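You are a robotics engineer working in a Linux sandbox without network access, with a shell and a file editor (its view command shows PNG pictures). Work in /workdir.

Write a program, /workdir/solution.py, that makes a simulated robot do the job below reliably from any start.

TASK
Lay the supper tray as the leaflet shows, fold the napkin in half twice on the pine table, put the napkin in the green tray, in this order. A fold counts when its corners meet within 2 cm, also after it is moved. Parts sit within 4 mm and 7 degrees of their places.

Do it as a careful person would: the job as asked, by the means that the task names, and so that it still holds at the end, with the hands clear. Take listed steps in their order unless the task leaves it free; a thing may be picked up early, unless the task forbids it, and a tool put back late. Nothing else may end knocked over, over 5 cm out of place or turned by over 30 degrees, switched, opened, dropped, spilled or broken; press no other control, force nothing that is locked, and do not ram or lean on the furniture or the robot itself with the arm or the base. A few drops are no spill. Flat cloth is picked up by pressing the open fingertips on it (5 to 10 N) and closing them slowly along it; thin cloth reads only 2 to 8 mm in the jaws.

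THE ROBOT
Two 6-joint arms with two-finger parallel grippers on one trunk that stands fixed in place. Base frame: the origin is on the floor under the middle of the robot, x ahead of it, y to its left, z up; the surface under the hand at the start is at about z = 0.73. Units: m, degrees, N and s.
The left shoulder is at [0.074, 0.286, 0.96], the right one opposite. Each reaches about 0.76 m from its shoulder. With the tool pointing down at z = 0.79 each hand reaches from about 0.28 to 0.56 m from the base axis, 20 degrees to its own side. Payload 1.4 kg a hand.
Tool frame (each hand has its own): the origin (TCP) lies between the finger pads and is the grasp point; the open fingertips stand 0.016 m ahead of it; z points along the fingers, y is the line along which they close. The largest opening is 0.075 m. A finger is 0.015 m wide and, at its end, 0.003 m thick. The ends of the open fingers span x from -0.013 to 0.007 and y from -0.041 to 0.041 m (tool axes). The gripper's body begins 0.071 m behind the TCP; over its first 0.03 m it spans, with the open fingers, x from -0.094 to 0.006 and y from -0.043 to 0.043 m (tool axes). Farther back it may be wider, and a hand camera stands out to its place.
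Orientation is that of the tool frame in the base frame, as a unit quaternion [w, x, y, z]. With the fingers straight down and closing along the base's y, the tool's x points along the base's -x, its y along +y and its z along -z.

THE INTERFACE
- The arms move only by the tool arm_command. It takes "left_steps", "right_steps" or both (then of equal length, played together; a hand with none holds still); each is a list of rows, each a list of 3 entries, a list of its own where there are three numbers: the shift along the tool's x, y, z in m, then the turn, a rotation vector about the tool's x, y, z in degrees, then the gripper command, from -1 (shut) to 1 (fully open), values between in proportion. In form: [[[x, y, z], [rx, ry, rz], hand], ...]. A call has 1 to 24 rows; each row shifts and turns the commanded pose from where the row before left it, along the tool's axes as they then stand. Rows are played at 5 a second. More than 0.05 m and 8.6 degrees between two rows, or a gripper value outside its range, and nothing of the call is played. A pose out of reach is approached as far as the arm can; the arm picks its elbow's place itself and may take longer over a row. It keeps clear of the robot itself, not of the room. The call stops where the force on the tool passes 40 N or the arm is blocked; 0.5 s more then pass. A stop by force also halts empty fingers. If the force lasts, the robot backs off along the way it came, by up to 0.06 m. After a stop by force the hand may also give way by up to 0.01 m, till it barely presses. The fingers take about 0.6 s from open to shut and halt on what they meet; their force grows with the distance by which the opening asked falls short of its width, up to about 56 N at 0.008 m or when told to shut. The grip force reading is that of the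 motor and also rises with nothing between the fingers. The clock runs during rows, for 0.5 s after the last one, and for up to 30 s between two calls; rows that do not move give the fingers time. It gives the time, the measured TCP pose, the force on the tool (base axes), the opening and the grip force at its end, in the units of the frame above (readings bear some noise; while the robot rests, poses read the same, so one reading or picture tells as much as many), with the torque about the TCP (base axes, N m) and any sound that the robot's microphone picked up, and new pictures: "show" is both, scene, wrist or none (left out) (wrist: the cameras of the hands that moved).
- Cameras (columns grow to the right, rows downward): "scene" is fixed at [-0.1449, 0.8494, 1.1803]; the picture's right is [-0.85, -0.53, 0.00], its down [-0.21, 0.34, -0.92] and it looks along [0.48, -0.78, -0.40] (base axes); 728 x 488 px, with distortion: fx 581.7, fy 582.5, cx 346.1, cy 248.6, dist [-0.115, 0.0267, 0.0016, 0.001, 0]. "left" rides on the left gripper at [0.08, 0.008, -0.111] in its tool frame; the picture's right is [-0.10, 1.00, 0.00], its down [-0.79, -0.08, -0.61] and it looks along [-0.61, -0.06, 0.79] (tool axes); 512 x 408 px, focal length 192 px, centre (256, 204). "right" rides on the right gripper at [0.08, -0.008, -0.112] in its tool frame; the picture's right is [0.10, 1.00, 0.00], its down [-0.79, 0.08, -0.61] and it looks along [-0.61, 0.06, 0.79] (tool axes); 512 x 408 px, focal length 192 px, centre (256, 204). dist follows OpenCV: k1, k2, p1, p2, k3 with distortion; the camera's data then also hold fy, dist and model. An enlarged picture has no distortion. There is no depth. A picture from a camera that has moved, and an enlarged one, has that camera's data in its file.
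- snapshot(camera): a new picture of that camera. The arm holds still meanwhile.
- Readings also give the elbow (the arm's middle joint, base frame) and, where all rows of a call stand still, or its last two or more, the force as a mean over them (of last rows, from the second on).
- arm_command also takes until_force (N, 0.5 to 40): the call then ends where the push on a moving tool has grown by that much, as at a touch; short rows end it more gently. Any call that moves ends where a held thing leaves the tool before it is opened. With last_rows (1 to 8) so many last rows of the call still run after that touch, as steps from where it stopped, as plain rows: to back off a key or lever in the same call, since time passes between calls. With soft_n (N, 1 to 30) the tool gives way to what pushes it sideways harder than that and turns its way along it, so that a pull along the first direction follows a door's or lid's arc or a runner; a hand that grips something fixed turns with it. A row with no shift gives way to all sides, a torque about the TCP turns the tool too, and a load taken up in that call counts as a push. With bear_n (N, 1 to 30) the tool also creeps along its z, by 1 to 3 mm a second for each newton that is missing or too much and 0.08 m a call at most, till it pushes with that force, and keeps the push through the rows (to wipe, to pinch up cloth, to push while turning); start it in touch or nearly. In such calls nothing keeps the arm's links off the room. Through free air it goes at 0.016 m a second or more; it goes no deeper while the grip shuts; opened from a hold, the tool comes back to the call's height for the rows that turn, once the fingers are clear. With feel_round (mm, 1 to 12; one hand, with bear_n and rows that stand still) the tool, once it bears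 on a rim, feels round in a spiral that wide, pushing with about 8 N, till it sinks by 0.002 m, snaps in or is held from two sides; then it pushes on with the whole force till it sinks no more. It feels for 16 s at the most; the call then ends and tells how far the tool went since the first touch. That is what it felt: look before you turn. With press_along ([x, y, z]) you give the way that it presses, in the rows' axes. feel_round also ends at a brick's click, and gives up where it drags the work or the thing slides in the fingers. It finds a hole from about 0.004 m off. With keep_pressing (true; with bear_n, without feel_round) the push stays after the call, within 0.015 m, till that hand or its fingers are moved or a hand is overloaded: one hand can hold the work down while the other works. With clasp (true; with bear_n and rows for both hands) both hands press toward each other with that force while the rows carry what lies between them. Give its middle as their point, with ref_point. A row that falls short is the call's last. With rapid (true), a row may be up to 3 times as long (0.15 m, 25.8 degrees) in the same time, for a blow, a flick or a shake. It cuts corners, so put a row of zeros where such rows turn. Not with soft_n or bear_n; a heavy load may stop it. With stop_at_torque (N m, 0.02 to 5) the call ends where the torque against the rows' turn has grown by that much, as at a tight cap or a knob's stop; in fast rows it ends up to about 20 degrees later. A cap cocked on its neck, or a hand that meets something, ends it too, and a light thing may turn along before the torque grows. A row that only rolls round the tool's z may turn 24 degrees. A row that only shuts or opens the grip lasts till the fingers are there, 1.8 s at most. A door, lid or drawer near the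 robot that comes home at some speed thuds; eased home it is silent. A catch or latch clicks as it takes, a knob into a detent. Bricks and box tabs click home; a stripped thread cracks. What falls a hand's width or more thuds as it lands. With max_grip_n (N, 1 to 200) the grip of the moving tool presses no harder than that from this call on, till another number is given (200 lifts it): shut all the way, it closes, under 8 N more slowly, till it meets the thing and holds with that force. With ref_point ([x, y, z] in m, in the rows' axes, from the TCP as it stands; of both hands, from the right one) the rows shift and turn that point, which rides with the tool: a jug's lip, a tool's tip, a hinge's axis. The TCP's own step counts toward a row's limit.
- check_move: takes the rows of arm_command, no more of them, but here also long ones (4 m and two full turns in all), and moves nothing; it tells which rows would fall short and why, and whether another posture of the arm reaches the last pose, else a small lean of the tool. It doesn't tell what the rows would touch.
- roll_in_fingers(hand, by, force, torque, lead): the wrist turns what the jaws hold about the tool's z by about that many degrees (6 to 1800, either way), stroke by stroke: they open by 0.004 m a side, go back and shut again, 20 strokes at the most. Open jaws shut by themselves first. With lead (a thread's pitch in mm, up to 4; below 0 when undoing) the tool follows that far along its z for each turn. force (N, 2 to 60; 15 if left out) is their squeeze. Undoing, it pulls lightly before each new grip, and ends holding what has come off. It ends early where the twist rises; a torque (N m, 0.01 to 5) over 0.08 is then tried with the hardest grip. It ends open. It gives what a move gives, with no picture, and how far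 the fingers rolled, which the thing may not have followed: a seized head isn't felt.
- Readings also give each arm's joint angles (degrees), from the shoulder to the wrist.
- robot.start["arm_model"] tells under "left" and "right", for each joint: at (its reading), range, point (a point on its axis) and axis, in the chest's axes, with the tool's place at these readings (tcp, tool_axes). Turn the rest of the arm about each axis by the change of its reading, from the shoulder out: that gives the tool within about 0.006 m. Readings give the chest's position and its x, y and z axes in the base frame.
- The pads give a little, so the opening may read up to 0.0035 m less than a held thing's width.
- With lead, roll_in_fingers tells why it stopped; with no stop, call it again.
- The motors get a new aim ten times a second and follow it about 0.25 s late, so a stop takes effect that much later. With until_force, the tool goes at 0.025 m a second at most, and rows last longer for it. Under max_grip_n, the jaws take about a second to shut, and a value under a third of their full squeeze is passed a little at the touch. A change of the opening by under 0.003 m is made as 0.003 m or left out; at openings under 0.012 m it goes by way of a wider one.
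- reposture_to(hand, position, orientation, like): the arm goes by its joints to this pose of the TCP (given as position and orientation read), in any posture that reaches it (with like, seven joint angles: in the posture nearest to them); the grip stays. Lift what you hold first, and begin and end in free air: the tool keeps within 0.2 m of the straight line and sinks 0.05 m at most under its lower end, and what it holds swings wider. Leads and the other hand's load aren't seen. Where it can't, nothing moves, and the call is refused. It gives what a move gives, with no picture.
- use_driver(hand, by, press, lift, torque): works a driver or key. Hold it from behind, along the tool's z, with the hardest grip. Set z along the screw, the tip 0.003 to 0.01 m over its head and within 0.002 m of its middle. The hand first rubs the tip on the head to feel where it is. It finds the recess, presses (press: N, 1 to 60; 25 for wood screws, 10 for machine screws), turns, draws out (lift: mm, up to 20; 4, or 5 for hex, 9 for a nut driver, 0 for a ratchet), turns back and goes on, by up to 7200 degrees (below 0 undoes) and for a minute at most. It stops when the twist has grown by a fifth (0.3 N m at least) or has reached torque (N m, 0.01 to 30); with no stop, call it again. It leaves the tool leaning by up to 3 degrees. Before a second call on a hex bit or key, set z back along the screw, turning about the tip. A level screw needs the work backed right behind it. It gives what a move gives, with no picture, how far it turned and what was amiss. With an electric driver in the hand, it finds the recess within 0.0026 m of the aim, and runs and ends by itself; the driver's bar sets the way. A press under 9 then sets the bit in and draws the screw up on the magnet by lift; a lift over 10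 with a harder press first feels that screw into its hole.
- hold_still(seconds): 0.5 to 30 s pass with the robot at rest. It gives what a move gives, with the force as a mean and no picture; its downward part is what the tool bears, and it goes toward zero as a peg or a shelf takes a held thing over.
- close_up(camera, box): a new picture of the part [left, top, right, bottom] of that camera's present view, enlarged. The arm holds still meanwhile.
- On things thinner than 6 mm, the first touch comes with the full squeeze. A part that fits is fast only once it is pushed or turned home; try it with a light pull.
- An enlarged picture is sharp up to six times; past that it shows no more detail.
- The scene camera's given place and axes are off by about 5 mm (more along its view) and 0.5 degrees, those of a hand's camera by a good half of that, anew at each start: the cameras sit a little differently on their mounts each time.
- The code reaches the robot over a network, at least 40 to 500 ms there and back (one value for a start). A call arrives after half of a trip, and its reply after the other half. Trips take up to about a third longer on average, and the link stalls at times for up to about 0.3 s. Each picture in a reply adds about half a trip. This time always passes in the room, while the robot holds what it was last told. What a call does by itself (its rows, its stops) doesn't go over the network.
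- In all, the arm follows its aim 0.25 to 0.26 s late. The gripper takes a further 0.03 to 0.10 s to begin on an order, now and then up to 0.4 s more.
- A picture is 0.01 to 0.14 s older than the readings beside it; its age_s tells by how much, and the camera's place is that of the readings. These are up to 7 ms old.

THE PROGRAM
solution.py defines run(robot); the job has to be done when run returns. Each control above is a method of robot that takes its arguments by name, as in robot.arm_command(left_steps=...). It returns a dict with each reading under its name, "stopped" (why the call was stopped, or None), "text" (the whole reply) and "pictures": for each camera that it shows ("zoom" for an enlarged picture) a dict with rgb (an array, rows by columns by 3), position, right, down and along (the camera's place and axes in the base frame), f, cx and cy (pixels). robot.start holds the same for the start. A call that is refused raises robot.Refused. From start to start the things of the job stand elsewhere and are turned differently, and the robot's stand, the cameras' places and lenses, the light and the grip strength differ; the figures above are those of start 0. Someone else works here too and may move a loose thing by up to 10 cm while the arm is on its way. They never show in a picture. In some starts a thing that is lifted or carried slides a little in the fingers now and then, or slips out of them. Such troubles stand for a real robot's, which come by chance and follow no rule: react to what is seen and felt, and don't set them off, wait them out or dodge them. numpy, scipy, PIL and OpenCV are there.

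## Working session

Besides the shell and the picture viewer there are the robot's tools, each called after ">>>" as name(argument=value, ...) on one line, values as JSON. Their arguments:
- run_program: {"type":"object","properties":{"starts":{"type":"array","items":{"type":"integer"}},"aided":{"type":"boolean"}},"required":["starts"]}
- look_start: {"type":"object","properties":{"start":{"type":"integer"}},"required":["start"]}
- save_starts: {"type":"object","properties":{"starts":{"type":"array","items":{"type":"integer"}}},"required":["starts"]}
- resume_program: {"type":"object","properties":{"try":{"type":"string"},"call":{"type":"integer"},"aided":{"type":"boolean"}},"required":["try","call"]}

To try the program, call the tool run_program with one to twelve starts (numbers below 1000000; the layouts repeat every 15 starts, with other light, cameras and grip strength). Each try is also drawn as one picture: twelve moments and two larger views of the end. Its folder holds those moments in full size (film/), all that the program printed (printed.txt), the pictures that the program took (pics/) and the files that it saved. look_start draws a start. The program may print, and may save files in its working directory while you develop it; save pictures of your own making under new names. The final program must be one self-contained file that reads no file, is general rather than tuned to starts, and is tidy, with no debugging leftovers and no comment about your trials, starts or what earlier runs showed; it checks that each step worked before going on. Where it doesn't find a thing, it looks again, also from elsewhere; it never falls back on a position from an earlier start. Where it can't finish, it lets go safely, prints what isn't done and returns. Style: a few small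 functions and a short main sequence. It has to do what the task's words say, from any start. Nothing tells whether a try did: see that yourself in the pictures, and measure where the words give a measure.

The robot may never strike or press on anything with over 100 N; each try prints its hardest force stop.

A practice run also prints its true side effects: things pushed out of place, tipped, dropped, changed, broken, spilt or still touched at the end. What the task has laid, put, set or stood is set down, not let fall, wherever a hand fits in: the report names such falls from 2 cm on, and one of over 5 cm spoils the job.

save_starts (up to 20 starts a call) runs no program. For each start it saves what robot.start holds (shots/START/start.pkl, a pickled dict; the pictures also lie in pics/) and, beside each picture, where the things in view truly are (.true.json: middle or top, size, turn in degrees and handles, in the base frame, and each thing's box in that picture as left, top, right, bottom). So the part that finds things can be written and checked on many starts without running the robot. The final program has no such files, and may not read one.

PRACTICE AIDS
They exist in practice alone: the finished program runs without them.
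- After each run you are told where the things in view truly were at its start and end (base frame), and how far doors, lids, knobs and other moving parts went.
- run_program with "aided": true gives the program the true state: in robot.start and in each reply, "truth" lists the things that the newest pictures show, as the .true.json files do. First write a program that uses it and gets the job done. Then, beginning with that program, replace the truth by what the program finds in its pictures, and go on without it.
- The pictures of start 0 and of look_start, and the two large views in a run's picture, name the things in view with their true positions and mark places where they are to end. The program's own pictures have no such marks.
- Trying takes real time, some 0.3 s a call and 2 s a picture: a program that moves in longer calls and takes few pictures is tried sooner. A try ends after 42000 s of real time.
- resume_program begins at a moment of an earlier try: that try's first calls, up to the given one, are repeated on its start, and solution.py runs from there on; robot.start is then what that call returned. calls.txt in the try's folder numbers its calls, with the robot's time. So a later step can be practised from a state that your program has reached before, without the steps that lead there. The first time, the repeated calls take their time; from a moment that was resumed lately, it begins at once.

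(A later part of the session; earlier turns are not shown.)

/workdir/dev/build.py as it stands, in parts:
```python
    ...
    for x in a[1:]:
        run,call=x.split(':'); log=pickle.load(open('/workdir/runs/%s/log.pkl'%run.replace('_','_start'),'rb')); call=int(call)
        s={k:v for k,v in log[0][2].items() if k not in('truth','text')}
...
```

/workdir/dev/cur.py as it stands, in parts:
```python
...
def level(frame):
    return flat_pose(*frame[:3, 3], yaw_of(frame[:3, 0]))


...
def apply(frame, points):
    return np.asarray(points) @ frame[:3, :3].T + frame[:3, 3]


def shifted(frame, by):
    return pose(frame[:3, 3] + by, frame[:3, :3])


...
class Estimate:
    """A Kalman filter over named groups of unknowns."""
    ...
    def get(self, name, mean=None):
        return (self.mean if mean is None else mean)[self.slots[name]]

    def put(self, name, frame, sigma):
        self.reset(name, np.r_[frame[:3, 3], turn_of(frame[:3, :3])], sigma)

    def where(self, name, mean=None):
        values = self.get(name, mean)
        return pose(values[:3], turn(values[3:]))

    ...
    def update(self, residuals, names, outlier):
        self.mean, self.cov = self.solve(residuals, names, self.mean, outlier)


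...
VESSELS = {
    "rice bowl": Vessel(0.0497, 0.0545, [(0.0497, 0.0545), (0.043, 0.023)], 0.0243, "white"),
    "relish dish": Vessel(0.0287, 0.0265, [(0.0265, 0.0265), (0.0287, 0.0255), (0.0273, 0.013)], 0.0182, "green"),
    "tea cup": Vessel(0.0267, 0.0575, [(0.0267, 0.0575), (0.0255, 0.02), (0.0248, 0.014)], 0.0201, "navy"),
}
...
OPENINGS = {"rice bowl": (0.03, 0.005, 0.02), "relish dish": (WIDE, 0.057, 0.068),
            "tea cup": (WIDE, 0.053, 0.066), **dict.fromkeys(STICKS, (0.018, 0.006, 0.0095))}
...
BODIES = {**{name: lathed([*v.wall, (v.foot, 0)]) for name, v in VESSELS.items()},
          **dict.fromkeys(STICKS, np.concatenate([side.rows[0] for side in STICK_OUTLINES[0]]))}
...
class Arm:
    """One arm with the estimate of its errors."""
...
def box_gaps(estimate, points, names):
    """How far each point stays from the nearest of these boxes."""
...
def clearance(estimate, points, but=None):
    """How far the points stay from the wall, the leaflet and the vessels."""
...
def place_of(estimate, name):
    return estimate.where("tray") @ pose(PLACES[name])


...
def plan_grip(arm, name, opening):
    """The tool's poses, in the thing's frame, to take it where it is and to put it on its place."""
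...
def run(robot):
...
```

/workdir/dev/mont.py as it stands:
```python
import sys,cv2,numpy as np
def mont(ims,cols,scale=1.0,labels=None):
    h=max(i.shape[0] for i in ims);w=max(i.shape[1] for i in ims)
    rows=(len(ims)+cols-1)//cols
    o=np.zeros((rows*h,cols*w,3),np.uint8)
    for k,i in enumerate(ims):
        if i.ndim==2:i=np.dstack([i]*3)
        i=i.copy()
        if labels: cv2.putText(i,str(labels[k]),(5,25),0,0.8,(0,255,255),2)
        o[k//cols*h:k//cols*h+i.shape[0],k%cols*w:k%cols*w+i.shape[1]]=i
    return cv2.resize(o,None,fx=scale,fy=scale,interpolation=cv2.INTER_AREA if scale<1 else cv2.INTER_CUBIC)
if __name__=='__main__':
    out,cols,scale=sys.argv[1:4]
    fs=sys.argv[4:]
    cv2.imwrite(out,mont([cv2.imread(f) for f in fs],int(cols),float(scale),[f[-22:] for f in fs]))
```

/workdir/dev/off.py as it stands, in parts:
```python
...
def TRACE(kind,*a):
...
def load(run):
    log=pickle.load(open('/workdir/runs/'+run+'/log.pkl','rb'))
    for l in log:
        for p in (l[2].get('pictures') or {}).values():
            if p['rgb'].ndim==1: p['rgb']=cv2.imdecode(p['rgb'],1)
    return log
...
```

```bash
cd /workdir && cp dev/final_143.py solution.py; cut -c1-170 runs/149_start605/out.txt | head -70
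```

```text
   way 0 0.5 0.0 0.012
#2 t=102.0   r5 [ 0.606 -0.256  0.905] F[-1.8, -0.4, -1.3] o=75.1 g=0
#3 snapshot {'camera': 'right'}
   spot relish dish 0.62 0.6 [ 0.774 -0.292]
#4 close_up {'camera': 'right', 'box': [197, 133, 261, 197]}
   fit r relish dish 48 48 48 0.1 arm [ 0.1 -0.1 -1.1] [-0.   0.2 -0. ] at [ 0.7709 -0.289   0.7301] [ 0.2 -0.3  0. ]
   off relish dish [355.4  11.8  -4.9] 0.4
#5 t=103.5   r2 [ 0.606 -0.256  0.905] F[0.8, -1.1, 0.3] o=75.1 g=0
   plan relish dish 4.07 tilt 56 spins 0 45
   way 0 0.5 0.0 0.012
#9 t=107.8   r9 [ 0.764 -0.291  0.818] F[3.1, -0.1, 1.4] o=75.1 g=0
#10 snapshot {'camera': 'right'}
#11 close_up {'camera': 'right', 'box': [196, 43, 324, 135]}
   fit r relish dish 48 44 43 0.1 arm [-0.3  0.  -0.8] [-0.   0.1  0. ] at [ 0.7692 -0.2921  0.7302] [ 0.1 -0.6 -0. ]
#12 t=109.6   r4 [ 0.758 -0.292  0.79 ] F[-2.7, 0.6, 0.9] o=75.1 g=0
   steer [-1.9  1.8 -1.7]
#13 close_up {'camera': 'right', 'box': [194, 102, 316, 167]}
   fit r relish dish 48 34 24 0.45 arm [-0.1  0.  -0.4] [ 0.1  0.1 -0. ] at [ 0.767  -0.2909  0.7304] [-0.3 -0.3 -0. ]
   fit r relish dish 48 38 30 0.42 arm [0.1 0.1 0.4] [ 0.1  0.1 -0. ] at [ 0.7733 -0.292   0.73  ] [-0.4 -0.4 -0. ]
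#14 t=111.1   r3 [ 0.762 -0.294  0.771] F[-6.4, 0.1, 1.2] o=75.1 g=0
   steer [-1.2  0.  -2.2]
#15 t=112.1   r2 [ 0.763 -0.295  0.76 ] F[-1.4, 0.1, 0.7] o=75.1 g=0
   steer [-0.6 -0.9 -0.6]
#16 snapshot {'camera': 'right'}
   ERR relish dish est-true [ 1.7 -1.2  0.3] true-place [356.   10.   -5.2] tilt 0.5 0 yaw 0.2 -27.0
#17 t=114.7 {'max_grip_n': 30}  r4 [ 0.765 -0.296  0.762] F[0.2, -0.3, 0.2] o=55.7 g=27
   way 0.026 0.5 0.0 0.012
#19 t=116.2   r4 [ 0.761 -0.295  0.775] F[6.3, 0.7, -0.7] o=55.7 g=27
#20 t=120.6   r18 [ 0.406 -0.306  0.807] F[-0.8, 1.0, 0.3] o=55.7 g=27
#21 snapshot {'camera': 'right'}
   fit r tray 184 183 177 0.2 arm [1.4 2.6 0.4] [-0.2  0.4 -0.2] at [ 0.3854 -0.2816  0.73  ] [-0.   0.  -0.2]
   fit r green tray 26 22 22 0.8 arm [ 0.1 -0.2  0.1] [0.1 0.  0. ] at [0.406 0.302 0.73 ] [ 0.   0.  14.9]
#22 close_up {'camera': 'right', 'box': [196, 148, 316, 212]}
   fit r relish dish 51 17 17 0.1 arm [ 0.4  0.6 -0. ] [-0.  0.  0.] at [ 0.4159 -0.2973  0.7757] [ 0.1  0.2 -0.6]
   fit r relish dish 51 16 16 0.11 arm [ 0.3  0.5 -0. ] [-0.  0.  0.] at [ 0.4162 -0.297   0.7756] [-0.2 -0.1 -0.6]
   ERR relish dish est-true [ 0.5  1.1 -0.2] true-place [ 1.   3.  40.8] tilt 0.1 1 yaw -0.3 18.0
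#23 t=122.4   r3 [ 0.404 -0.309  0.787] F[-0.5, 2.0, 0.6] o=55.7 g=27
   steer [-0.5 -0.8  0.4]
#24 t=123.4   r1 [ 0.405 -0.308  0.782] F[-0.2, 0.6, -3.0] o=55.7 g=28
   steer [0.4 0.5 0. ]
#25 snapshot {'camera': 'right'}
   fit r tray 196 181 165 0.24 arm [ 0.2  1.  -0.3] [-0.2  0.1 -0. ] at [ 0.3853 -0.2815  0.73  ] [ 0.   0.  -0.2]
   fit r green tray 26 25 25 0.61 arm [ 0.  -0.1  0.1] [ 0.1 -0.   0. ] at [0.4061 0.302  0.7299] [-0.   0.  14.9]
#26 close_up {'camera': 'right', 'box': [196, 148, 316, 212]}
   fit r relish dish 50 30 30 0.2 arm [ 0.7  0.5 -0. ] [-0.  -0.   0.1] at [ 0.4142 -0.2999  0.7505] [0.2 0.5 0.1]
   fit r relish dish 50 30 30 0.19 arm [ 0.7  0.5 -0. ] [-0.  -0.   0.1] at [ 0.4142 -0.2999  0.7504] [0.1 0.5 0.1]
   fit r relish dish 70 16 13 0.2 arm [ 0.7 -0.1  0. ] [ 0. -0.  0.] at [ 0.4142 -0.2983  0.7375] [-0.3 -0.3  0.1]
   fit r relish dish 47 18 16 0.29 arm [ 0.3 -0.1  0. ] [ 0. -0.  0.] at [ 0.4152 -0.2982  0.7276] [-0.6  1.8  0.1]
   ERR relish dish est-true [ 0.6  1.1 -0.9] true-place [-0.  -0.  15.8] tilt 0.2 1 yaw 0.4 19.0
#27 t=124.9   r1 [ 0.406 -0.31   0.779] F[1.4, -0.3, 1.4] o=55.7 g=27
   steer [ 1.5 -1.   1.2]
#28 t=125.8   r1 [ 0.405 -0.308  0.774] F[0.5, -0.4, 1.7] o=55.7 g=27
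   steer [ 0.4  1.1 -0.2]
#29 t=126.6   r1 [ 0.405 -0.31   0.77 ] F[-0.2, -0.2, 0.8] o=55.7 g=27
   steer [ 0.4 -0.6 -0.1]
#30 t=127.4   r1 [ 0.404 -0.311  0.768] F[1.0, -0.6, -0.8] o=55.7 g=27
   steer [ 0.1 -1.2  1. ]
#31 snapshot {'camera': 'right'}
   ERR relish dish est-true [-0.4  2.1 12.1] true-place [ 1.  -1.   2.8] tilt 0.2 1 yaw 0.4 18.0
#32 t=128.8   r2 [ 0.405 -0.31   0.768] F[-0.2, 0.1, 0.5] o=67.6 g=0
#33 t=131.0   r8 [ 0.403 -0.309  0.814] F[1.0, 0.0, -1.7] o=67.6 g=0
   steer [-1.9 -0.2 -4.3]
#34 snapshot {'camera': 'right'}
   fit r tray 154 143 126 0.2 arm [-0.3  1.   0.5] [-0.1  0.   0.1] at [ 0.3853 -0.2815  0.73  ] [ 0.   0.  -0.2]
   fit r green tray 28 23 23 0.87 arm [-0.  -0.2  0.1] [ 0.2 -0.1  0. ] at [0.4061 0.3019 0.7299] [-0.   0.  14.9]
#35 close_up {'camera': 'right', 'box': [196, 67, 319, 145]}
   fit r relish dish 48 47 46 0.1 arm [0.1 0.  0. ] [-0. -0.  0.] at [ 0.4135 -0.3003  0.7348] [ 0.6  0.3 -0.2]
   off relish dish [-1.8 -0.6 -0.3] 0.7
RESULT ok   ERR relish dish est-true [-2.8  0.2 -0. ] true-place [ 1.  -1.  -0.2] tilt 0.7 0 yaw -0.0 18.0
wall 33.97779679298401 cpu 3.101946699
```

```bash
cd /workdir/dev; python3 build.py final && cp ../solution.py cur.py && cp final_143.py ../solution.py; nproc; cat > t181.py <<'E'
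import pickle,types,numpy as np, cur as S, sys
from multiprocessing import Pool
S.allowed=lambda arm,path,o: min(map(arm.room,path))>=1
def one(d):
    log=pickle.load(open(d+'/log.pkl','rb')); rng=np.random.default_rng(1)
    st=log[0][2]; est=S.Estimate(); arms=[S.Arm(types.SimpleNamespace(start=st),h,est) for h in S.HANDS]
    for x in log[1:]:
        e,A,_=pickle.loads(x[3])
        if all(n in e['slots'] for n in S.VESSELS): break
    est.__dict__.update(e)
    for a,q in zip(arms,A): a.__dict__.update(q)
    r=arms[1]; out=[]
    for n,v in S.VESSELS.items():
        W=S.level(est.where(n)); bad=[];cnt=0
        for ang in range(0,360,30):
          for dist in (0.06,0.095):
            T=S.shifted(W,dist*np.array([np.cos(np.radians(ang)),np.sin(np.radians(ang)),0])); P=S.apply(T,S.BODIES[n])
            if S.clearance(est,P,n)<0.008 or S.box_gaps(est,P*(1,1,0)+S.TABLE*S.UP,['tray']).min()<0.005: continue
            est.put(n,T,S.STANDING); cnt+=1
            try: S.plan_grip(r,n,S.OPENINGS[n][0])
            except S.Failed: bad.append((T[:2,3].round(3).tolist(),round(float(S.clearance(est,P,n)),3)))
        out.append((n,cnt,bad)); est.put(n,S.place_of(est,n),S.STANDING)
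    return d[-3:],out
import glob
with Pool(4) as p:
    for s,o in p.imap(one,sorted(glob.glob('../runs/147_*'))):
        for n,c,b in o: print(s,n,len(b),'/',c,b)
E
OMP_NUM_THREADS=1 timeout 560 python3 t181.py
```

```text
1974 lines
2
600 rice bowl 0 / 18 []
600 relish dish 0 / 16 []
600 tea cup 0 / 17 []
601 rice bowl 0 / 19 []
601 relish dish 0 / 20 []
601 tea cup 0 / 20 []
602 rice bowl 0 / 19 []
602 relish dish 0 / 6 []
602 tea cup 0 / 24 []
603 rice bowl 0 / 18 []
603 relish dish 0 / 16 []
603 tea cup 0 / 16 []
604 rice bowl 0 / 14 []
604 relish dish 0 / 14 []
604 tea cup 0 / 24 []
605 rice bowl 0 / 15 []
605 relish dish 3 / 23 [([0.789, -0.256], 0.015), ([0.776, -0.209], 0.021), ([0.741, -0.339], 0.023)]
605 tea cup 2 / 18 [([0.786, -0.399], 0.035), ([0.774, -0.446], 0.009)]
606 rice bowl 0 / 16 []
606 relish dish 2 / 21 [([0.814, -0.368], 0.017), ([0.801, -0.415], 0.064)]
606 tea cup 0 / 16 []
607 rice bowl 0 / 23 []
607 relish dish 0 / 15 []
607 tea cup 2 / 21 [([0.791, -0.386], 0.053), ([0.779, -0.434], 0.023)]
608 rice bowl 0 / 20 []
608 relish dish 0 / 9 []
608 tea cup 0 / 24 []
609 rice bowl 0 / 22 []
609 relish dish 0 / 20 []
609 tea cup 0 / 20 []
610 rice bowl 0 / 20 []
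610 relish dish 0 / 10 []
610 tea cup 0 / 24 []
611 rice bowl 0 / 22 []
611 relish dish 0 / 8 []
611 tea cup 0 / 24 []
```

```bash
cd /workdir/dev && cat > t182.py <<'E'
import pickle,glob,numpy as np,subprocess
fs=subprocess.run('grep -l "no longer there" ../runs/*/out.txt',shell=True,capture_output=True,text=True).stdout.split()
for f in fs:
    try: log=pickle.load(open(f[:-7]+'log.pkl','rb'))
    except Exception: continue
    T={};shut={}
    for i,(n,k,r,*_) in enumerate(log):
        for t in r.get('truth') or []:
            x=t['name']
            if x not in('rice bowl','relish dish','tea cup'): continue
            c=np.array(t['centre'])
            if x in T and T[x] is not None and np.linalg.norm(c-T[x])>.02:
                if abs(c[2]-T[x][2])<.002: print(f[8:20],x,c[:2],'moved %.3f'%np.linalg.norm(c-T[x]),'reach %.3f'%np.hypot(c[0]-.074,c[1]+.286))
                T[x]=None
            T.setdefault(x,c)
E
timeout 500 python3 t182.py
```

```text
012_start46/ tea cup [ 0.533 -0.295] moved 0.095 reach 0.459
014_start30/ rice bowl [ 0.598 -0.304] moved 0.086 reach 0.524
022_start60/ rice bowl [ 0.602 -0.264] moved 0.059 reach 0.528
027_start37/ relish dish [ 0.542 -0.416] moved 0.059 reach 0.486
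027_start42/ relish dish [ 0.578 -0.343] moved 0.047 reach 0.507
036_start186 tea cup [ 0.478 -0.445] moved 0.084 reach 0.434
038_start204 relish dish [ 0.717 -0.273] moved 0.042 reach 0.643
058_start250 relish dish [ 0.55  -0.438] moved 0.020 reach 0.500
079_start290 tea cup [ 0.767 -0.415] moved 0.080 reach 0.705
079_start292 relish dish [ 0.601 -0.351] moved 0.057 reach 0.531
098_start348 relish dish [ 0.47  -0.356] moved 0.053 reach 0.402
098_start357 relish dish [ 0.583 -0.301] moved 0.057 reach 0.509
099_start381 tea cup [ 0.46  -0.409] moved 0.058 reach 0.405
099_start389 rice bowl [ 0.672 -0.437] moved 0.063 reach 0.617
099_start390 tea cup [ 0.523 -0.301] moved 0.057 reach 0.449
105_start437 relish dish [ 0.487 -0.395] moved 0.022 reach 0.427
105_start457 relish dish [ 0.563 -0.364] moved 0.020 reach 0.495
122_start652 rice bowl [ 0.503 -0.2  ] moved 0.117 reach 0.438
122_start652 tea cup [ 0.766 -0.421] moved 0.080 reach 0.705
122_start653 relish dish [ 0.448 -0.38 ] moved 0.058 reach 0.386
123_start655 tea cup [ 0.665 -0.365] moved 0.093 reach 0.596
123_start670 relish dish [ 0.536 -0.504] moved 0.047 reach 0.511
125_start686 tea cup [ 0.428 -0.363] moved 0.094 reach 0.362
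133_start714 tea cup [ 0.649 -0.402] moved 0.098 reach 0.587
135_start710 relish dish [ 0.646 -0.266] moved 0.048 reach 0.572
147_start600 tea cup [ 0.487 -0.402] moved 0.051 reach 0.429
147_start605 tea cup [ 0.741 -0.427] moved 0.060 reach 0.682
147_start607 relish dish [ 0.553 -0.335] moved 0.024 reach 0.481
148_start605 relish dish [ 0.736 -0.276] moved 0.048 reach 0.662
```

```bash
cd /workdir && python3 dev/build.py final && cp solution.py dev/final_150.py && awk 'length>120' solution.py; grep -c "TRACE\|DEV" solution.py; python3 -m pyflakes solution.py 2>&1 | head; diff dev/final_143.py solution.py
```

```text
1974 lines
0
python3.13: No module named pyflakes
21a22
> SLIGHT_LEAN = 12    # up to so many degrees, a thing's lean is not seen well enough to go by
64a66,70
> def stance(frame):
>     """The pose by which a thing is gripped."""
>     return frame if lean_of(frame) > SLIGHT_LEAN else level(frame)
> 
> 
929c935,936
< SEARCHED = [(0.17, 0, 0), (0.29, 0, 0), (0, 0.27, 0), (0, 0.38, 0), (0.2, 0.15, 0), (0, 0.15, 0), (0, 0, 0)]
---
> SEARCHED = [(0.17, 0, 0), (0.29, 0, 0), (0.08, -0.03, 0),
>             (0, 0.27, 0), (0, 0.38, 0), (0.2, 0.15, 0), (0, 0.15, 0), (0, 0, 0)]
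935a943,946
> def near_tray(estimate, frame, within):
>     return box_gaps(estimate, frame[None, :3, 3], ["tray"])[0] < within
> 
> 
956a968,977
> def tipped(view, name, frame, lean):
>     """The pose of a vessel that shows where this upright one would, but leans away from the tray's rim."""
>     tray, top = view.arm.estimate.where("tray"), VESSELS[name].height * UP
>     mouth = view.on_plane(view.pixels([apply(frame, top)]), TABLE + top[2] + 0.007 * (lean < 45))[0]
>     local = apply(np.linalg.inv(tray), mouth)[:2]
>     beyond = np.abs(local) - TRAY_HALF
>     axes = leaned(np.eye(3), (tray[:3, :2] * np.sign(local * beyond))[:, beyond.argmax()], -lean)
>     return pose(mouth - axes @ top, axes)
> 
> 
1003a1025,1026
>     elif lean_of(frame) > SLIGHT_LEAN:
>         sigma, guesses = PERCHED, [(0.008, 0), (0.004, 0), (0.022, 0)]
1005,1006c1028
<         on_tray = box_gaps(estimate, frame[None, :3, 3], ["tray"])[0] < 0.02
<         sigma, guesses = PERCHED if on_tray else STANDING, [(0.008, 0), (0.004, 0)]
---
>         sigma, guesses = PERCHED if near_tray(estimate, frame, 0.025) else STANDING, [(0.008, 0), (0.004, 0)]
1021a1044,1045
>     if name in VESSELS and frames[0] is not None and near_tray(arm.estimate, frames[0], 0.08):
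>         frames += [tipped(view, name, frames[0], lean) for lean in (20, 50)]
1031c1055
<     for x, y, _ in points + list(apply(tray, SEARCHED if names[0] in VESSELS else SEARCHED[2:])):
---
>     for x, y, _ in points + list(apply(tray, SEARCHED if names[0] in VESSELS else SEARCHED[3:])):
1033a1058,1059
>         if "tray" not in view.trays and near_tray(estimate, flat_pose(x, y), 0):
>             find_tray(view, "tray", False)
1048,1049c1074,1075
<         # A tall one can also be taken at arm's length, with the very fingertips.
<         grips = [(tilt, 0) for tilt in tilts] + [(55, 0.006), (60, 0.006), (60, 0.011)] * (vessel.height > 0.05)
---
>         # At arm's length it is taken with the very fingertips.
>         far = [(55, 0.006), (60, 0.006), (60, 0.011)] if vessel.height > 0.05 else [(54, 0.006), (56, 0.011)]
1051c1077
<                 for tilt, back in grips]
---
>                 for tilt, back in [(tilt, 0) for tilt in tilts] + far]
1062,1064c1088,1090
<     # Righting a thing that leans makes the hand lean instead.
<     upright = level(estimate.where(name))
<     ends = upright, place_of(estimate, name) @ np.linalg.inv(estimate.where(name)) @ upright
---
>     # Righting a thing that leans slightly makes the hand lean instead.
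>     taken = stance(estimate.where(name))
>     ends = taken, place_of(estimate, name) @ np.linalg.inv(estimate.where(name)) @ taken
1068c1094,1095
<         gap = clearance(estimate, apply(tool, hand), name)
---
>         points = apply(tool, hand)
>         gap = min(clearance(estimate, points, name), 2.5 * (points[:, 2].min() - TABLE) if name in VESSELS else 1)
1093c1120
<         return shifted(level(estimate.where(name)) @ hold, height * UP)
---
>         return stance(estimate.where(name)) @ shifted(hold, height * UP)
1098c1125
<         if not measure(arm, name, level(estimate.where(name)), 0.55):    # part of a rim may not stand out
---
>         if not measure(arm, name, stance(estimate.where(name)), 0.55):    # part of a rim may not stand out
1117,1118c1144,1146
<     end = shifted(place_of(estimate, name) @ hold, 0.012 * (name in VESSELS) * UP)
<     path = plan_way(arm, arm.tool(), end, points, (0.026, 0.045, 0.08), name)
---
>     rise = 0.012 * (name in VESSELS) * UP
>     begin = shifted(arm.tool(), 1.5 * rise * near_tray(estimate, estimate.where(name), 0.08))
>     path = plan_way(arm, begin, shifted(place_of(estimate, name) @ hold, rise), points, (0.026, 0.045, 0.08), name)
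1131c1159,1160
<             steer({arm: target})
---
>             if height > 0.01 or arm.force[2] < 10:
>                 steer({arm: target})
1175,1176c1204
<             look(arm)
<             seen = measure(arm, name, place_of(estimate, name))
---
>             seen = "tray" in look(arm).trays and measure(arm, name, place_of(estimate, name))
```

>>> run_program(starts=[780,781,782,783,784,785,786,787,788,789,790,791])

```text
start 780: the program ran to its end; ended at 384 s after 283 calls; force stops 0; side effects: none; picture: runs/150_start780/film.png
truly, at the start (base frame, m): rice bowl middle [0.555, -0.229, 0.757], turned 175.0 degrees; relish dish middle [0.62, -0.396, 0.743], turned 120.0 degrees; tea cup middle [0.498, -0.352, 0.759], turned 41.0 degrees; long chopstick middle [0.271, 0.068, 0.747], turned 75.0 degrees; long chopstick middle [0.308, 0.058, 0.747], turned 75.0 degrees; napkin middle [0.53, 0.02, 0.73], its own corners [[0.693, -0.151, 0.731], [0.698, 0.172, 0.731], [0.376, 0.184, 0.731], [0.37, -0.138, 0.731]], 100% lying open; pine table top [0.598, -0.01, 0.73], turned 90.0 degrees; basket top [0.486, 0.309, 0.735], turned -77.0 degrees; chopstick stand middle [0.29, 0.063, 0.736], turned -105.0 degrees; supper tray middle [0.333, -0.285, 0.742], turned -90.0 degrees; green tray middle [0.486, 0.309, 0.745], turned -77.0 degrees
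truly, at the end (base frame, m): rice bowl middle [0.355, -0.207, 0.762], turned 177.0 degrees; relish dish middle [0.361, -0.304, 0.748], turned -165.0 degrees; tea cup middle [0.362, -0.378, 0.764], turned 41.0 degrees; long chopstick middle [0.281, -0.285, 0.753], turned 90.0 degrees; long chopstick middle [0.272, -0.285, 0.753], turned 90.0 degrees; napkin middle [0.481, 0.32, 0.738], its own corners [[0.574, 0.259, 0.737], [0.578, 0.264, 0.737], [0.575, 0.274, 0.738], [0.57, 0.268, 0.736]], 28% lying open; pine table top [0.598, -0.01, 0.73], turned 90.0 degrees; basket top [0.486, 0.309, 0.735], turned -77.0 degrees; chopstick stand middle [0.29, 0.063, 0.736], turned -105.0 degrees; supper tray middle [0.333, -0.285, 0.742], turned -90.0 degrees; green tray middle [0.486, 0.309, 0.745], turned -77.0 degrees

start 781: the program ran to its end; ended at 400 s after 286 calls; force stops 0; side effects: none; picture: runs/150_start781/film.png
truly, at the start (base frame, m): rice bowl middle [0.477, -0.196, 0.757], turned 130.0 degrees; relish dish middle [0.606, -0.365, 0.743], turned -120.0 degrees; tea cup middle [0.466, -0.363, 0.759], turned 29.0 degrees; long chopstick middle [0.221, 0.05, 0.747], turned 74.0 degrees; long chopstick middle [0.257, 0.04, 0.747], turned 74.0 degrees; napkin middle [0.42, 0.042, 0.734], its own corners [[0.575, -0.134, 0.731], [0.593, 0.187, 0.731], [0.283, 0.211, 0.759], [0.253, -0.107, 0.731]], 100% lying open; pine table top [0.548, -0.01, 0.73], turned 90.0 degrees; basket top [0.294, 0.297, 0.735], turned -102.0 degrees; chopstick stand middle [0.239, 0.045, 0.736], turned -106.0 degrees; supper tray middle [0.283, -0.285, 0.742], turned -90.0 degrees; green tray middle [0.294, 0.297, 0.745], turned -102.0 degrees
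truly, at the end (base frame, m): rice bowl middle [0.306, -0.207, 0.762], turned 131.0 degrees; relish dish middle [0.313, -0.303, 0.748], turned -166.0 degrees; tea cup middle [0.314, -0.377, 0.764], turned 29.0 degrees; long chopstick middle [0.222, -0.284, 0.753], turned 90.0 degrees; long chopstick middle [0.233, -0.285, 0.753], turned 90.0 degrees; napkin middle [0.293, 0.298, 0.738], its own corners [[0.362, 0.207, 0.737], [0.362, 0.211, 0.738], [0.362, 0.22, 0.739], [0.361, 0.218, 0.736]], 27% lying open; pine table top [0.548, -0.01, 0.73], turned 90.0 degrees; basket top [0.294, 0.297, 0.735], turned -102.0 degrees; chopstick stand middle [0.239, 0.045, 0.736], turned -106.0 degrees; green tray middle [0.294, 0.297, 0.745], turned -102.0 degrees; supper tray middle [0.283, -0.285, 0.742], turned -90.0 degrees

start 782: the program ran to its end; ended at 426 s after 294 calls; force stops 0; side effects: none; picture: runs/150_start782/film.png
truly, at the start (base frame, m): rice bowl middle [0.527, -0.211, 0.757], turned 98.0 degrees; relish dish middle [0.48, -0.416, 0.743], turned 88.0 degrees; tea cup middle [0.563, -0.382, 0.759], turned 96.0 degrees; long chopstick middle [0.27, -0.046, 0.747], turned 100.0 degrees; long chopstick middle [0.308, -0.04, 0.747], turned 100.0 degrees; napkin middle [0.457, 0.002, 0.736], its own corners [[0.628, -0.159, 0.731], [0.611, 0.164, 0.732], [0.297, 0.149, 0.75], [0.314, -0.163, 0.755]], 98% lying open; pine table top [0.598, -0.06, 0.73], turned 90.0 degrees; basket top [0.368, 0.228, 0.735], turned -87.0 degrees; chopstick stand middle [0.289, -0.043, 0.736], turned -80.0 degrees; supper tray middle [0.333, -0.335, 0.742], turned -90.0 degrees; green tray middle [0.368, 0.228, 0.745], turned -87.0 degrees
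truly, at the end (base frame, m): rice bowl middle [0.355, -0.257, 0.762], turned 98.0 degrees; relish dish middle [0.362, -0.352, 0.748], turned 88.0 degrees; tea cup middle [0.363, -0.43, 0.764], turned 96.0 degrees; long chopstick middle [0.273, -0.335, 0.753], turned 89.0 degrees; long chopstick middle [0.283, -0.335, 0.753], turned 90.0 degrees; napkin middle [0.362, 0.236, 0.738], its own corners [[0.44, 0.157, 0.737], [0.442, 0.161, 0.737], [0.44, 0.168, 0.738], [0.436, 0.16, 0.736]], 26% lying open; pine table top [0.598, -0.06, 0.73], turned 90.0 degrees; basket top [0.366, 0.25, 0.735], turned -87.0 degrees; green tray middle [0.366, 0.25, 0.745], turned -87.0 degrees; supper tray middle [0.333, -0.335, 0.742], turned -90.0 degrees; chopstick stand middle [0.289, -0.043, 0.736], turned -80.0 degrees

start 783: the program ran to its end; ended at 450 s after 283 calls; force stops 0; side effects: none; picture: runs/150_start783/film.png
truly, at the start (base frame, m): rice bowl middle [0.502, -0.192, 0.757], turned 67.0 degrees; relish dish middle [0.44, -0.312, 0.743], turned 60.0 degrees; tea cup middle [0.56, -0.415, 0.759], turned -74.0 degrees; long chopstick middle [0.233, 0.084, 0.747], turned 101.0 degrees; long chopstick middle [0.271, 0.092, 0.747], turned 101.0 degrees; napkin middle [0.417, 0.042, 0.732], its own corners [[0.544, -0.157, 0.731], [0.61, 0.159, 0.731], [0.3, 0.223, 0.751], [0.233, -0.076, 0.731]], 100% lying open; pine table top [0.548, -0.01, 0.73], turned 90.0 degrees; basket top [0.363, 0.327, 0.735], turned -92.0 degrees; chopstick stand middle [0.252, 0.088, 0.736], turned -79.0 degrees; supper tray middle [0.283, -0.285, 0.742], turned -90.0 degrees; green tray middle [0.363, 0.327, 0.745], turned -92.0 degrees
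truly, at the end (base frame, m): rice bowl middle [0.307, -0.207, 0.762], turned 68.0 degrees; relish dish middle [0.312, -0.304, 0.748], turned 61.0 degrees; tea cup middle [0.312, -0.379, 0.764], turned -71.0 degrees; long chopstick middle [0.222, -0.284, 0.753], turned 90.0 degrees; long chopstick middle [0.232, -0.284, 0.753], turned 90.0 degrees; napkin middle [0.364, 0.328, 0.738], its own corners [[0.444, 0.245, 0.737], [0.439, 0.248, 0.738], [0.433, 0.256, 0.739], [0.44, 0.255, 0.736]], 27% lying open; pine table top [0.548, -0.01, 0.73], turned 90.0 degrees; basket top [0.363, 0.327, 0.735], turned -92.0 degrees; chopstick stand middle [0.252, 0.088, 0.736], turned -79.0 degrees; supper tray middle [0.283, -0.285, 0.742], turned -90.0 degrees; green tray middle [0.363, 0.327, 0.745], turned -92.0 degrees

start 784: the program ran to its end; ended at 550 s after 331 calls; force stops 0; side effects: none; picture: runs/150_start784/film.png
truly, at the start (base frame, m): rice bowl middle [0.593, -0.245, 0.757], turned -170.0 degrees; relish dish middle [0.555, -0.375, 0.743], turned 107.0 degrees; tea cup middle [0.656, -0.368, 0.759], turned 129.0 degrees; long chopstick middle [0.318, -0.061, 0.747], turned 112.0 degrees; long chopstick middle [0.354, -0.047, 0.747], turned 112.0 degrees; napkin middle [0.572, -0.002, 0.731], its own corners [[0.726, -0.18, 0.731], [0.748, 0.142, 0.731], [0.426, 0.169, 0.735], [0.405, -0.153, 0.731]], 100% lying open; pine table top [0.648, -0.06, 0.73], turned 90.0 degrees; basket top [0.424, 0.273, 0.735], turned -80.0 degrees; supper tray middle [0.383, -0.335, 0.742], turned -90.0 degrees; chopstick stand middle [0.336, -0.054, 0.736], turned -68.0 degrees; green tray middle [0.424, 0.273, 0.745], turned -80.0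 degrees
truly, at the end (base frame, m): rice bowl middle [0.405, -0.258, 0.762], turned -170.0 degrees; relish dish middle [0.413, -0.351, 0.748], turned 108.0 degrees; tea cup middle [0.411, -0.43, 0.764], turned 115.0 degrees; long chopstick middle [0.321, -0.336, 0.753], turned 90.0 degrees; long chopstick middle [0.332, -0.336, 0.753], turned 90.0 degrees; napkin middle [0.417, 0.283, 0.739], its own corners [[0.508, 0.222, 0.737], [0.512, 0.225, 0.737], [0.506, 0.233, 0.746], [0.503, 0.226, 0.736]], 27% lying open; pine table top [0.648, -0.06, 0.73], turned 90.0 degrees; basket top [0.426, 0.275, 0.735], turned -79.0 degrees; chopstick stand middle [0.336, -0.054, 0.736], turned -68.0 degrees; supper tray middle [0.383, -0.335, 0.742], turned -90.0 degrees; green tray middle [0.426, 0.275, 0.745], turned -79.0 degrees

start 785: the program ran to its end; ended at 389 s after 293 calls; force stops 0; side effects: none; picture: runs/150_start785/film.png
truly, at the start (base frame, m): rice bowl middle [0.551, -0.182, 0.757], turned -3.0 degrees; relish dish middle [0.693, -0.255, 0.743], turned -23.0 degrees; tea cup middle [0.689, -0.398, 0.759], turned 164.0 degrees; long chopstick middle [0.317, 0.026, 0.747], turned 75.0 degrees; long chopstick middle [0.354, 0.016, 0.747], turned 75.0 degrees; napkin middle [0.565, 0.021, 0.73], its own corners [[0.734, -0.143, 0.731], [0.727, 0.179, 0.731], [0.404, 0.177, 0.731], [0.412, -0.144, 0.731]], 100% lying open; pine table top [0.648, -0.01, 0.73], turned 90.0 degrees; basket top [0.406, 0.296, 0.735], turned -75.0 degrees; chopstick stand middle [0.335, 0.021, 0.736], turned -105.0 degrees; supper tray middle [0.383, -0.285, 0.742], turned -90.0 degrees; green tray middle [0.406, 0.296, 0.745], turned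 -75.0 degrees
truly, at the end (base frame, m): rice bowl middle [0.405, -0.207, 0.762], turned 0.0 degrees; relish dish middle [0.413, -0.302, 0.748], turned 37.0 degrees; tea cup middle [0.413, -0.377, 0.764], turned 148.0 degrees; long chopstick middle [0.322, -0.287, 0.753], turned 90.0 degrees; long chopstick middle [0.331, -0.285, 0.753], turned 89.0 degrees; napkin middle [0.396, 0.3, 0.738], its own corners [[0.496, 0.247, 0.737], [0.49, 0.246, 0.738], [0.488, 0.259, 0.74], [0.49, 0.253, 0.736]], 27% lying open; pine table top [0.648, -0.01, 0.73], turned 90.0 degrees; basket top [0.406, 0.296, 0.735], turned -75.0 degrees; chopstick stand middle [0.335, 0.021, 0.736], turned -105.0 degrees; green tray middle [0.406, 0.296, 0.745], turned -75.0 degrees; supper tray middle [0.383, -0.285, 0.742], turned -90.0 degrees

start 786: the program ran to its end; ended at 692 s after 438 calls; force stops 0; side effects: none; picture: runs/150_start786/film.png
truly, at the start (base frame, m): rice bowl middle [0.517, -0.218, 0.757], turned -164.0 degrees; relish dish middle [0.717, -0.376, 0.743], turned 162.0 degrees; tea cup middle [0.495, -0.363, 0.759], turned 15.0 degrees; long chopstick middle [0.286, -0.032, 0.747], turned 96.0 degrees; long chopstick middle [0.324, -0.028, 0.747], turned 96.0 degrees; napkin middle [0.481, -0.026, 0.74], its own corners [[0.608, -0.142, 0.731], [0.602, 0.091, 0.731], [0.378, 0.108, 0.731], [0.386, -0.133, 0.731]], 55% lying open; pine table top [0.598, -0.06, 0.73], turned 90.0 degrees; basket top [0.439, 0.25, 0.735], turned -102.0 degrees; chopstick stand middle [0.305, -0.03, 0.736], turned -84.0 degrees; supper tray middle [0.333, -0.335, 0.742], turned -90.0 degrees; green tray middle [0.439, 0.25, 0.745], turned -102.0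 degrees
truly, at the end (base frame, m): rice bowl middle [0.356, -0.257, 0.762], turned -163.0 degrees; relish dish middle [0.364, -0.352, 0.748], turned -151.0 degrees; tea cup middle [0.361, -0.428, 0.764], turned 16.0 degrees; long chopstick middle [0.272, -0.335, 0.753], turned 90.0 degrees; long chopstick middle [0.281, -0.335, 0.753], turned 90.0 degrees; napkin middle [0.503, -0.255, 0.734], its own corners [[0.596, -0.328, 0.731], [0.604, -0.314, 0.733], [0.56, -0.33, 0.743], [0.591, -0.3, 0.731]], 28% lying open; pine table top [0.598, -0.06, 0.73], turned 90.0 degrees; basket top [0.439, 0.25, 0.735], turned -102.0 degrees; supper tray middle [0.333, -0.335, 0.742], turned -90.0 degrees; chopstick stand middle [0.305, -0.03, 0.736], turned -84.0 degrees; supper tray leaflet middle [0.876, -0.114, 0.863], turned -89.0 degrees; green tray middle [0.439, 0.25, 0.745], turned -102.0 degrees
Trying again: the fingers do not get hold of the fold
Trying again: the fingers do not get hold of the fold
Trying again: the fingers do not get hold of the fold
Not done: putting the napkin in the green tray (the fingers do not get hold of the fold)

start 787: the program ran to its end; ended at 378 s after 301 calls; force stops 0; side effects: none; picture: runs/150_start787/film.png
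truly, at the start (base frame, m): rice bowl middle [0.62, -0.2, 0.757], turned -170.0 degrees; relish dish middle [0.544, -0.357, 0.743], turned 109.0 degrees; tea cup middle [0.695, -0.385, 0.759], turned 22.0 degrees; long chopstick middle [0.29, 0.008, 0.747], turned 87.0 degrees; long chopstick middle [0.328, 0.005, 0.747], turned 87.0 degrees; napkin middle [0.507, 0.036, 0.731], its own corners [[0.673, -0.132, 0.731], [0.672, 0.191, 0.731], [0.351, 0.195, 0.735], [0.35, -0.124, 0.731]], 100% lying open; pine table top [0.648, -0.01, 0.73], turned 90.0 degrees; basket top [0.482, 0.301, 0.735], turned -89.0 degrees; chopstick stand middle [0.309, 0.006, 0.736], turned -93.0 degrees; supper tray middle [0.383, -0.285, 0.742], turned -90.0 degrees; green tray middle [0.482, 0.301, 0.745], turned -89.0 degrees
truly, at the end (base frame, m): rice bowl middle [0.406, -0.208, 0.762], turned -168.0 degrees; relish dish middle [0.415, -0.303, 0.748], turned -118.0 degrees; tea cup middle [0.412, -0.378, 0.764], turned 8.0 degrees; long chopstick middle [0.322, -0.285, 0.753], turned 90.0 degrees; long chopstick middle [0.332, -0.285, 0.753], turned 89.0 degrees; napkin middle [0.478, 0.308, 0.738], its own corners [[0.56, 0.229, 0.736], [0.557, 0.23, 0.737], [0.559, 0.245, 0.739], [0.558, 0.241, 0.736]], 27% lying open; pine table top [0.648, -0.01, 0.73], turned 90.0 degrees; basket top [0.482, 0.301, 0.735], turned -89.0 degrees; chopstick stand middle [0.309, 0.006, 0.736], turned -93.0 degrees; supper tray middle [0.383, -0.285, 0.742], turned -90.0 degrees; green tray middle [0.482, 0.301, 0.745], turned -89.0 degrees
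Trying the relish dish again: the relish dish is no longer there

start 788: the program ran to its end; ended at 357 s after 284 calls; force stops 0; side effects: none; picture: runs/150_start788/film.png
truly, at the start (base frame, m): rice bowl middle [0.533, -0.195, 0.757], turned -135.0 degrees; relish dish middle [0.445, -0.322, 0.743], turned 145.0 degrees; tea cup middle [0.55, -0.338, 0.759], turned -26.0 degrees; long chopstick middle [0.235, 0.055, 0.747], turned 88.0 degrees; long chopstick middle [0.273, 0.053, 0.747], turned 88.0 degrees; napkin middle [0.487, 0.024, 0.731], its own corners [[0.653, -0.145, 0.731], [0.654, 0.178, 0.731], [0.331, 0.186, 0.731], [0.33, -0.137, 0.731]], 100% lying open; pine table top [0.548, -0.01, 0.73], turned 90.0 degrees; basket top [0.354, 0.319, 0.735], turned -100.0 degrees; supper tray middle [0.283, -0.285, 0.742], turned -90.0 degrees; chopstick stand middle [0.254, 0.054, 0.736], turned -92.0 degrees; green tray middle [0.354, 0.319, 0.745], turned -100.0 degrees
truly, at the end (base frame, m): rice bowl middle [0.306, -0.208, 0.762], turned -133.0 degrees; relish dish middle [0.314, -0.304, 0.748], turned 145.0 degrees; tea cup middle [0.313, -0.378, 0.764], turned -25.0 degrees; long chopstick middle [0.223, -0.286, 0.753], turned 90.0 degrees; long chopstick middle [0.233, -0.287, 0.753], turned 90.0 degrees; napkin middle [0.361, 0.32, 0.738], its own corners [[0.429, 0.23, 0.736], [0.425, 0.232, 0.737], [0.427, 0.243, 0.739], [0.429, 0.239, 0.736]], 27% lying open; pine table top [0.548, -0.01, 0.73], turned 90.0 degrees; basket top [0.354, 0.319, 0.735], turned -100.0 degrees; chopstick stand middle [0.254, 0.054, 0.736], turned -92.0 degrees; green tray middle [0.354, 0.319, 0.745], turned -100.0 degrees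; supper tray middle [0.283, -0.285, 0.742], turned -90.0 degrees

start 789: the program ran to its end; ended at 476 s after 309 calls; force stops 0; side effects: none; picture: runs/150_start789/film.png
truly, at the start (base frame, m): rice bowl middle [0.616, -0.17, 0.757], turned 131.0 degrees; relish dish middle [0.693, -0.307, 0.743], turned 80.0 degrees; tea cup middle [0.561, -0.358, 0.759], turned -165.0 degrees; long chopstick middle [0.319, 0.01, 0.747], turned 93.0 degrees; long chopstick middle [0.357, 0.012, 0.747], turned 93.0 degrees; napkin middle [0.54, 0.046, 0.732], its own corners [[0.688, -0.137, 0.731], [0.719, 0.184, 0.731], [0.404, 0.191, 0.768], [0.368, -0.093, 0.734]], 100% lying open; pine table top [0.648, -0.01, 0.73], turned 90.0 degrees; basket top [0.452, 0.296, 0.735], turned -90.0 degrees; chopstick stand middle [0.338, 0.011, 0.736], turned -87.0 degrees; supper tray middle [0.383, -0.285, 0.742], turned -90.0 degrees; green tray middle [0.452, 0.296, 0.745], turned -90.0 degrees
truly, at the end (base frame, m): rice bowl middle [0.407, -0.207, 0.762], turned 135.0 degrees; relish dish middle [0.413, -0.303, 0.748], turned 171.0 degrees; tea cup middle [0.411, -0.38, 0.764], turned -164.0 degrees; long chopstick middle [0.322, -0.284, 0.753], turned 90.0 degrees; long chopstick middle [0.332, -0.284, 0.753], turned 90.0 degrees; napkin middle [0.447, 0.307, 0.739], its own corners [[0.531, 0.228, 0.737], [0.525, 0.232, 0.738], [0.521, 0.237, 0.739], [0.525, 0.233, 0.736]], 26% lying open; pine table top [0.648, -0.01, 0.73], turned 90.0 degrees; basket top [0.452, 0.296, 0.735], turned -90.0 degrees; supper tray middle [0.383, -0.285, 0.742], turned -90.0 degrees; chopstick stand middle [0.338, 0.011, 0.736], turned -87.0 degrees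; green tray middle [0.452, 0.296, 0.745], turned -90.0 degrees

start 790: the program ran to its end; ended at 534 s after 298 calls; force stops 0; side effects: none; picture: runs/150_start790/film.png
truly, at the start (base frame, m): rice bowl middle [0.601, -0.277, 0.757], turned 127.0 degrees; relish dish middle [0.547, -0.458, 0.743], turned 118.0 degrees; tea cup middle [0.65, -0.457, 0.759], turned 7.0 degrees; long chopstick middle [0.338, -0.084, 0.747], turned 94.0 degrees; long chopstick middle [0.376, -0.081, 0.747], turned 94.0 degrees; napkin middle [0.521, -0.045, 0.735], its own corners [[0.669, -0.227, 0.731], [0.698, 0.095, 0.731], [0.385, 0.123, 0.751], [0.356, -0.188, 0.741]], 100% lying open; pine table top [0.648, -0.11, 0.73], turned 90.0 degrees; basket top [0.413, 0.197, 0.735], turned -92.0 degrees; chopstick stand middle [0.357, -0.082, 0.736], turned -86.0 degrees; supper tray middle [0.383, -0.385, 0.742], turned -90.0 degrees; green tray middle [0.413, 0.197, 0.745], turned -92.0 degrees
truly, at the end (base frame, m): rice bowl middle [0.406, -0.307, 0.762], turned 130.0 degrees; relish dish middle [0.414, -0.404, 0.748], turned 103.0 degrees; tea cup middle [0.412, -0.479, 0.764], turned -8.0 degrees; long chopstick middle [0.323, -0.386, 0.753], turned 90.0 degrees; long chopstick middle [0.334, -0.387, 0.753], turned 90.0 degrees; napkin middle [0.406, 0.206, 0.738], its own corners [[0.486, 0.124, 0.736], [0.484, 0.125, 0.737], [0.483, 0.137, 0.739], [0.482, 0.136, 0.736]], 27% lying open; pine table top [0.648, -0.11, 0.73], turned 90.0 degrees; basket top [0.413, 0.197, 0.735], turned -92.0 degrees; chopstick stand middle [0.357, -0.082, 0.736], turned -86.0 degrees; green tray middle [0.413, 0.197, 0.745], turned -92.0 degrees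; supper tray middle [0.383, -0.385, 0.742], turned -90.0 degrees

start 791: the program ran to its end; ended at 410 s after 285 calls; force stops 0; side effects: none; picture: runs/150_start791/film.png
truly, at the start (base frame, m): rice bowl middle [0.57, -0.18, 0.757], turned -69.0 degrees; relish dish middle [0.514, -0.416, 0.743], turned 4.0 degrees; tea cup middle [0.516, -0.33, 0.759], turned -162.0 degrees; long chopstick middle [0.223, 0.01, 0.747], turned 101.0 degrees; long chopstick middle [0.26, 0.017, 0.747], turned 101.0 degrees; napkin middle [0.452, 0.048, 0.73], its own corners [[0.608, -0.129, 0.731], [0.627, 0.193, 0.731], [0.305, 0.218, 0.731], [0.286, -0.104, 0.731]], 100% lying open; pine table top [0.548, -0.01, 0.73], turned 90.0 degrees; basket top [0.296, 0.334, 0.735], turned -92.0 degrees; supper tray middle [0.283, -0.285, 0.742], turned -90.0 degrees; chopstick stand middle [0.242, 0.013, 0.736], turned -79.0 degrees; green tray middle [0.296, 0.334, 0.745], turned -92.0 degrees
truly, at the end (base frame, m): rice bowl middle [0.306, -0.206, 0.762], turned -68.0 degrees; relish dish middle [0.315, -0.303, 0.748], turned 153.0 degrees; tea cup middle [0.313, -0.379, 0.764], turned -163.0 degrees; long chopstick middle [0.223, -0.284, 0.753], turned 90.0 degrees; long chopstick middle [0.232, -0.284, 0.753], turned 90.0 degrees; napkin middle [0.294, 0.338, 0.738], its own corners [[0.37, 0.253, 0.737], [0.369, 0.257, 0.738], [0.364, 0.265, 0.739], [0.367, 0.262, 0.736]], 27% lying open; pine table top [0.548, -0.01, 0.73], turned 90.0 degrees; basket top [0.296, 0.334, 0.735], turned -92.0 degrees; chopstick stand middle [0.242, 0.013, 0.736], turned -79.0 degrees; green tray middle [0.296, 0.334, 0.745], turned -92.0 degrees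; supper tray middle [0.283, -0.285, 0.742], turned -90.0 degrees
```

```bash
cd /workdir/dev && cat > t183.py <<'E'
import numpy as np, itertools
# run 150: tray, bowl, dish, cup, sticks, corners, napkin middle, green tray
D={780:((333,-285),(355,-207),(361,-304),(362,-378),(272,-285),(281,-285),[[574,259,737],[578,264,737],[575,274,738],[570,268,736]],(481,320),(486,309)),
781:((283,-285),(306,-207),(313,-303),(314,-377),(222,-284),(233,-285),[[362,207,737],[362,211,738],[362,220,739],[361,218,736]],(293,298),(294,297)),
782:((333,-335),(355,-257),(362,-352),(363,-430),(273,-335),(283,-335),[[440,157,737],[442,161,737],[440,168,738],[436,160,736]],(362,236),(366,250)),
783:((283,-285),(307,-207),(312,-304),(312,-379),(222,-284),(232,-284),[[444,245,737],[439,248,738],[433,256,739],[440,255,736]],(364,328),(363,327)),
784:((383,-335),(405,-258),(413,-351),(411,-430),(321,-336),(332,-336),[[508,222,737],[512,225,737],[506,233,746],[503,226,736]],(417,283),(426,275)),
785:((383,-285),(405,-207),(413,-302),(413,-377),(322,-287),(331,-285),[[496,247,737],[490,246,738],[488,259,740],[490,253,736]],(396,300),(406,296)),
786:((333,-335),(356,-257),(364,-352),(361,-428),(272,-335),(281,-335),[[596,-328,731],[604,-314,733],[560,-330,743],[591,-300,731]],(503,-255),(439,250)),
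787:((383,-285),(406,-208),(415,-303),(412,-378),(322,-285),(332,-285),[[560,229,736],[557,230,737],[559,245,739],[558,241,736]],(478,308),(482,301)),
788:((283,-285),(306,-208),(314,-304),(313,-378),(223,-286),(233,-287),[[429,230,736],[425,232,737],[427,243,739],[429,239,736]],(361,320),(354,319)),
789:((383,-285),(407,-207),(413,-303),(411,-380),(322,-284),(332,-284),[[531,228,737],[525,232,738],[521,237,739],[525,233,736]],(447,307),(452,296)),
790:((383,-385),(406,-307),(414,-404),(412,-479),(323,-386),(334,-387),[[486,124,736],[484,125,737],[483,137,739],[482,136,736]],(406,206),(413,197)),
791:((283,-285),(306,-206),(315,-303),(313,-379),(223,-284),(232,-284),[[370,253,737],[369,257,738],[364,265,739],[367,262,736]],(294,338),(296,334))}
P=np.array([(22,77.5),(30,-18),(30,-94),(-61.5,0),(-50.5,0)])
for s,d in D.items():
    e=np.linalg.norm(np.array([p[:2] for p in d[1:6]])-d[0]-P,axis=1); c=np.array(d[6])
    print(s,'L%d'%(s%15),'parts',np.round(e,1),'corners %.1f'%max(np.linalg.norm(a-b) for a,b in itertools.combinations(c,2)),'off tray middle %.0f'%np.linalg.norm(np.subtract(d[7],d[8])))
E
python3 t183.py; cd ../runs/150_start786; ls pics/*.png | sed 's/pics.//; s/.png//' | tail -75 | tr '\n' ' '; cat ../../dev/lastp.py
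```

```text
780 L0 parts [0.5 2.2 1.4 0.5 1.5] corners 15.1 off tray middle 12
781 L1 parts [1.1 0.  2.2 1.1 0.5] corners 13.2 off tray middle 1
782 L2 parts [0.5 1.4 1.  1.5 0.5] corners 11.0 off tray middle 15
783 L3 parts [2.1 1.4 1.  1.1 1.1] corners 15.7 off tray middle 1
784 L4 parts [0.5 2.  2.2 1.1 1.1] corners 14.4 off tray middle 12
785 L5 parts [0.5 1.  2.  2.1 1.5] corners 14.7 off tray middle 11
786 L6 parts [1.1 1.4 2.2 0.5 1.5] corners 47.9 off tray middle 509
787 L7 parts [1.1 2.  1.4 0.5 0.5] corners 16.3 off tray middle 8
788 L8 parts [1.1 1.4 1.  1.8 2.1] corners 13.5 off tray middle 7
789 L9 parts [2.1 0.  2.2 1.1 1.1] corners 13.6 off tray middle 12
790 L10 parts [1.1 1.4 1.  1.8 2.5] corners 13.7 off tray middle 11
791 L11 parts [1.8 2.  0.  1.8 1.1] corners 13.6 off tray middle 4
139_left 139_right 145_left 145_right 150_right 151_zoom 158_right 159_zoom 161_zoom 169_right 170_zoom 173_right 174_zoom 182_right 183_zoom 186_right 187_zoom 194_right 195_zoom 197_zoom 206_right 207_zoom 210_right 211_zoom 219_right 220_zoom 225_right 235_right 236_zoom 237_zoom 238_zoom 239_zoom 240_zoom 241_left 241_right 242_left 242_right 249_left 249_right 255_left 255_right 257_right 276_right 284_right 286_right 290_right 297_right 304_right 310_right 318_left 318_right 319_right 334_left 343_left 350_left 359_left 359_right 360_right 374_right 380_left 388_left 395_left 404_left 404_right 405_right 420_left 427_left 434_left 443_left 443_right 444_right 458_right 464_left 471_left 479_left """lastp.py cols scale RUN_START:from:to[:cam] - montage of a run's own pictures, counted from the end"""
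import sys,glob,cv2
from mont import mont
ims=[];lab=[]
for a in sys.argv[3:]:
    run,lo,hi,*cam=a.split(':'); fs=sorted(glob.glob('/workdir/runs/%s/pics/*.png'%run.replace('_','_start')))
    fs=[f for f in fs if not cam or cam[0] in f.split('_')[-1]]
    for f in fs[-int(lo):len(fs)-int(hi)]:
        im=cv2.imread(f); s=min(512/im.shape[1],408/im.shape[0]); ims.append(cv2.resize(im,None,fx=s,fy=s)); lab.append(run[4:]+' '+f.split('/')[-1][:5])
cv2.imwrite('/workdir/dev/m1.jpg',mont(ims,int(sys.argv[1]),float(sys.argv[2]),lab))
```

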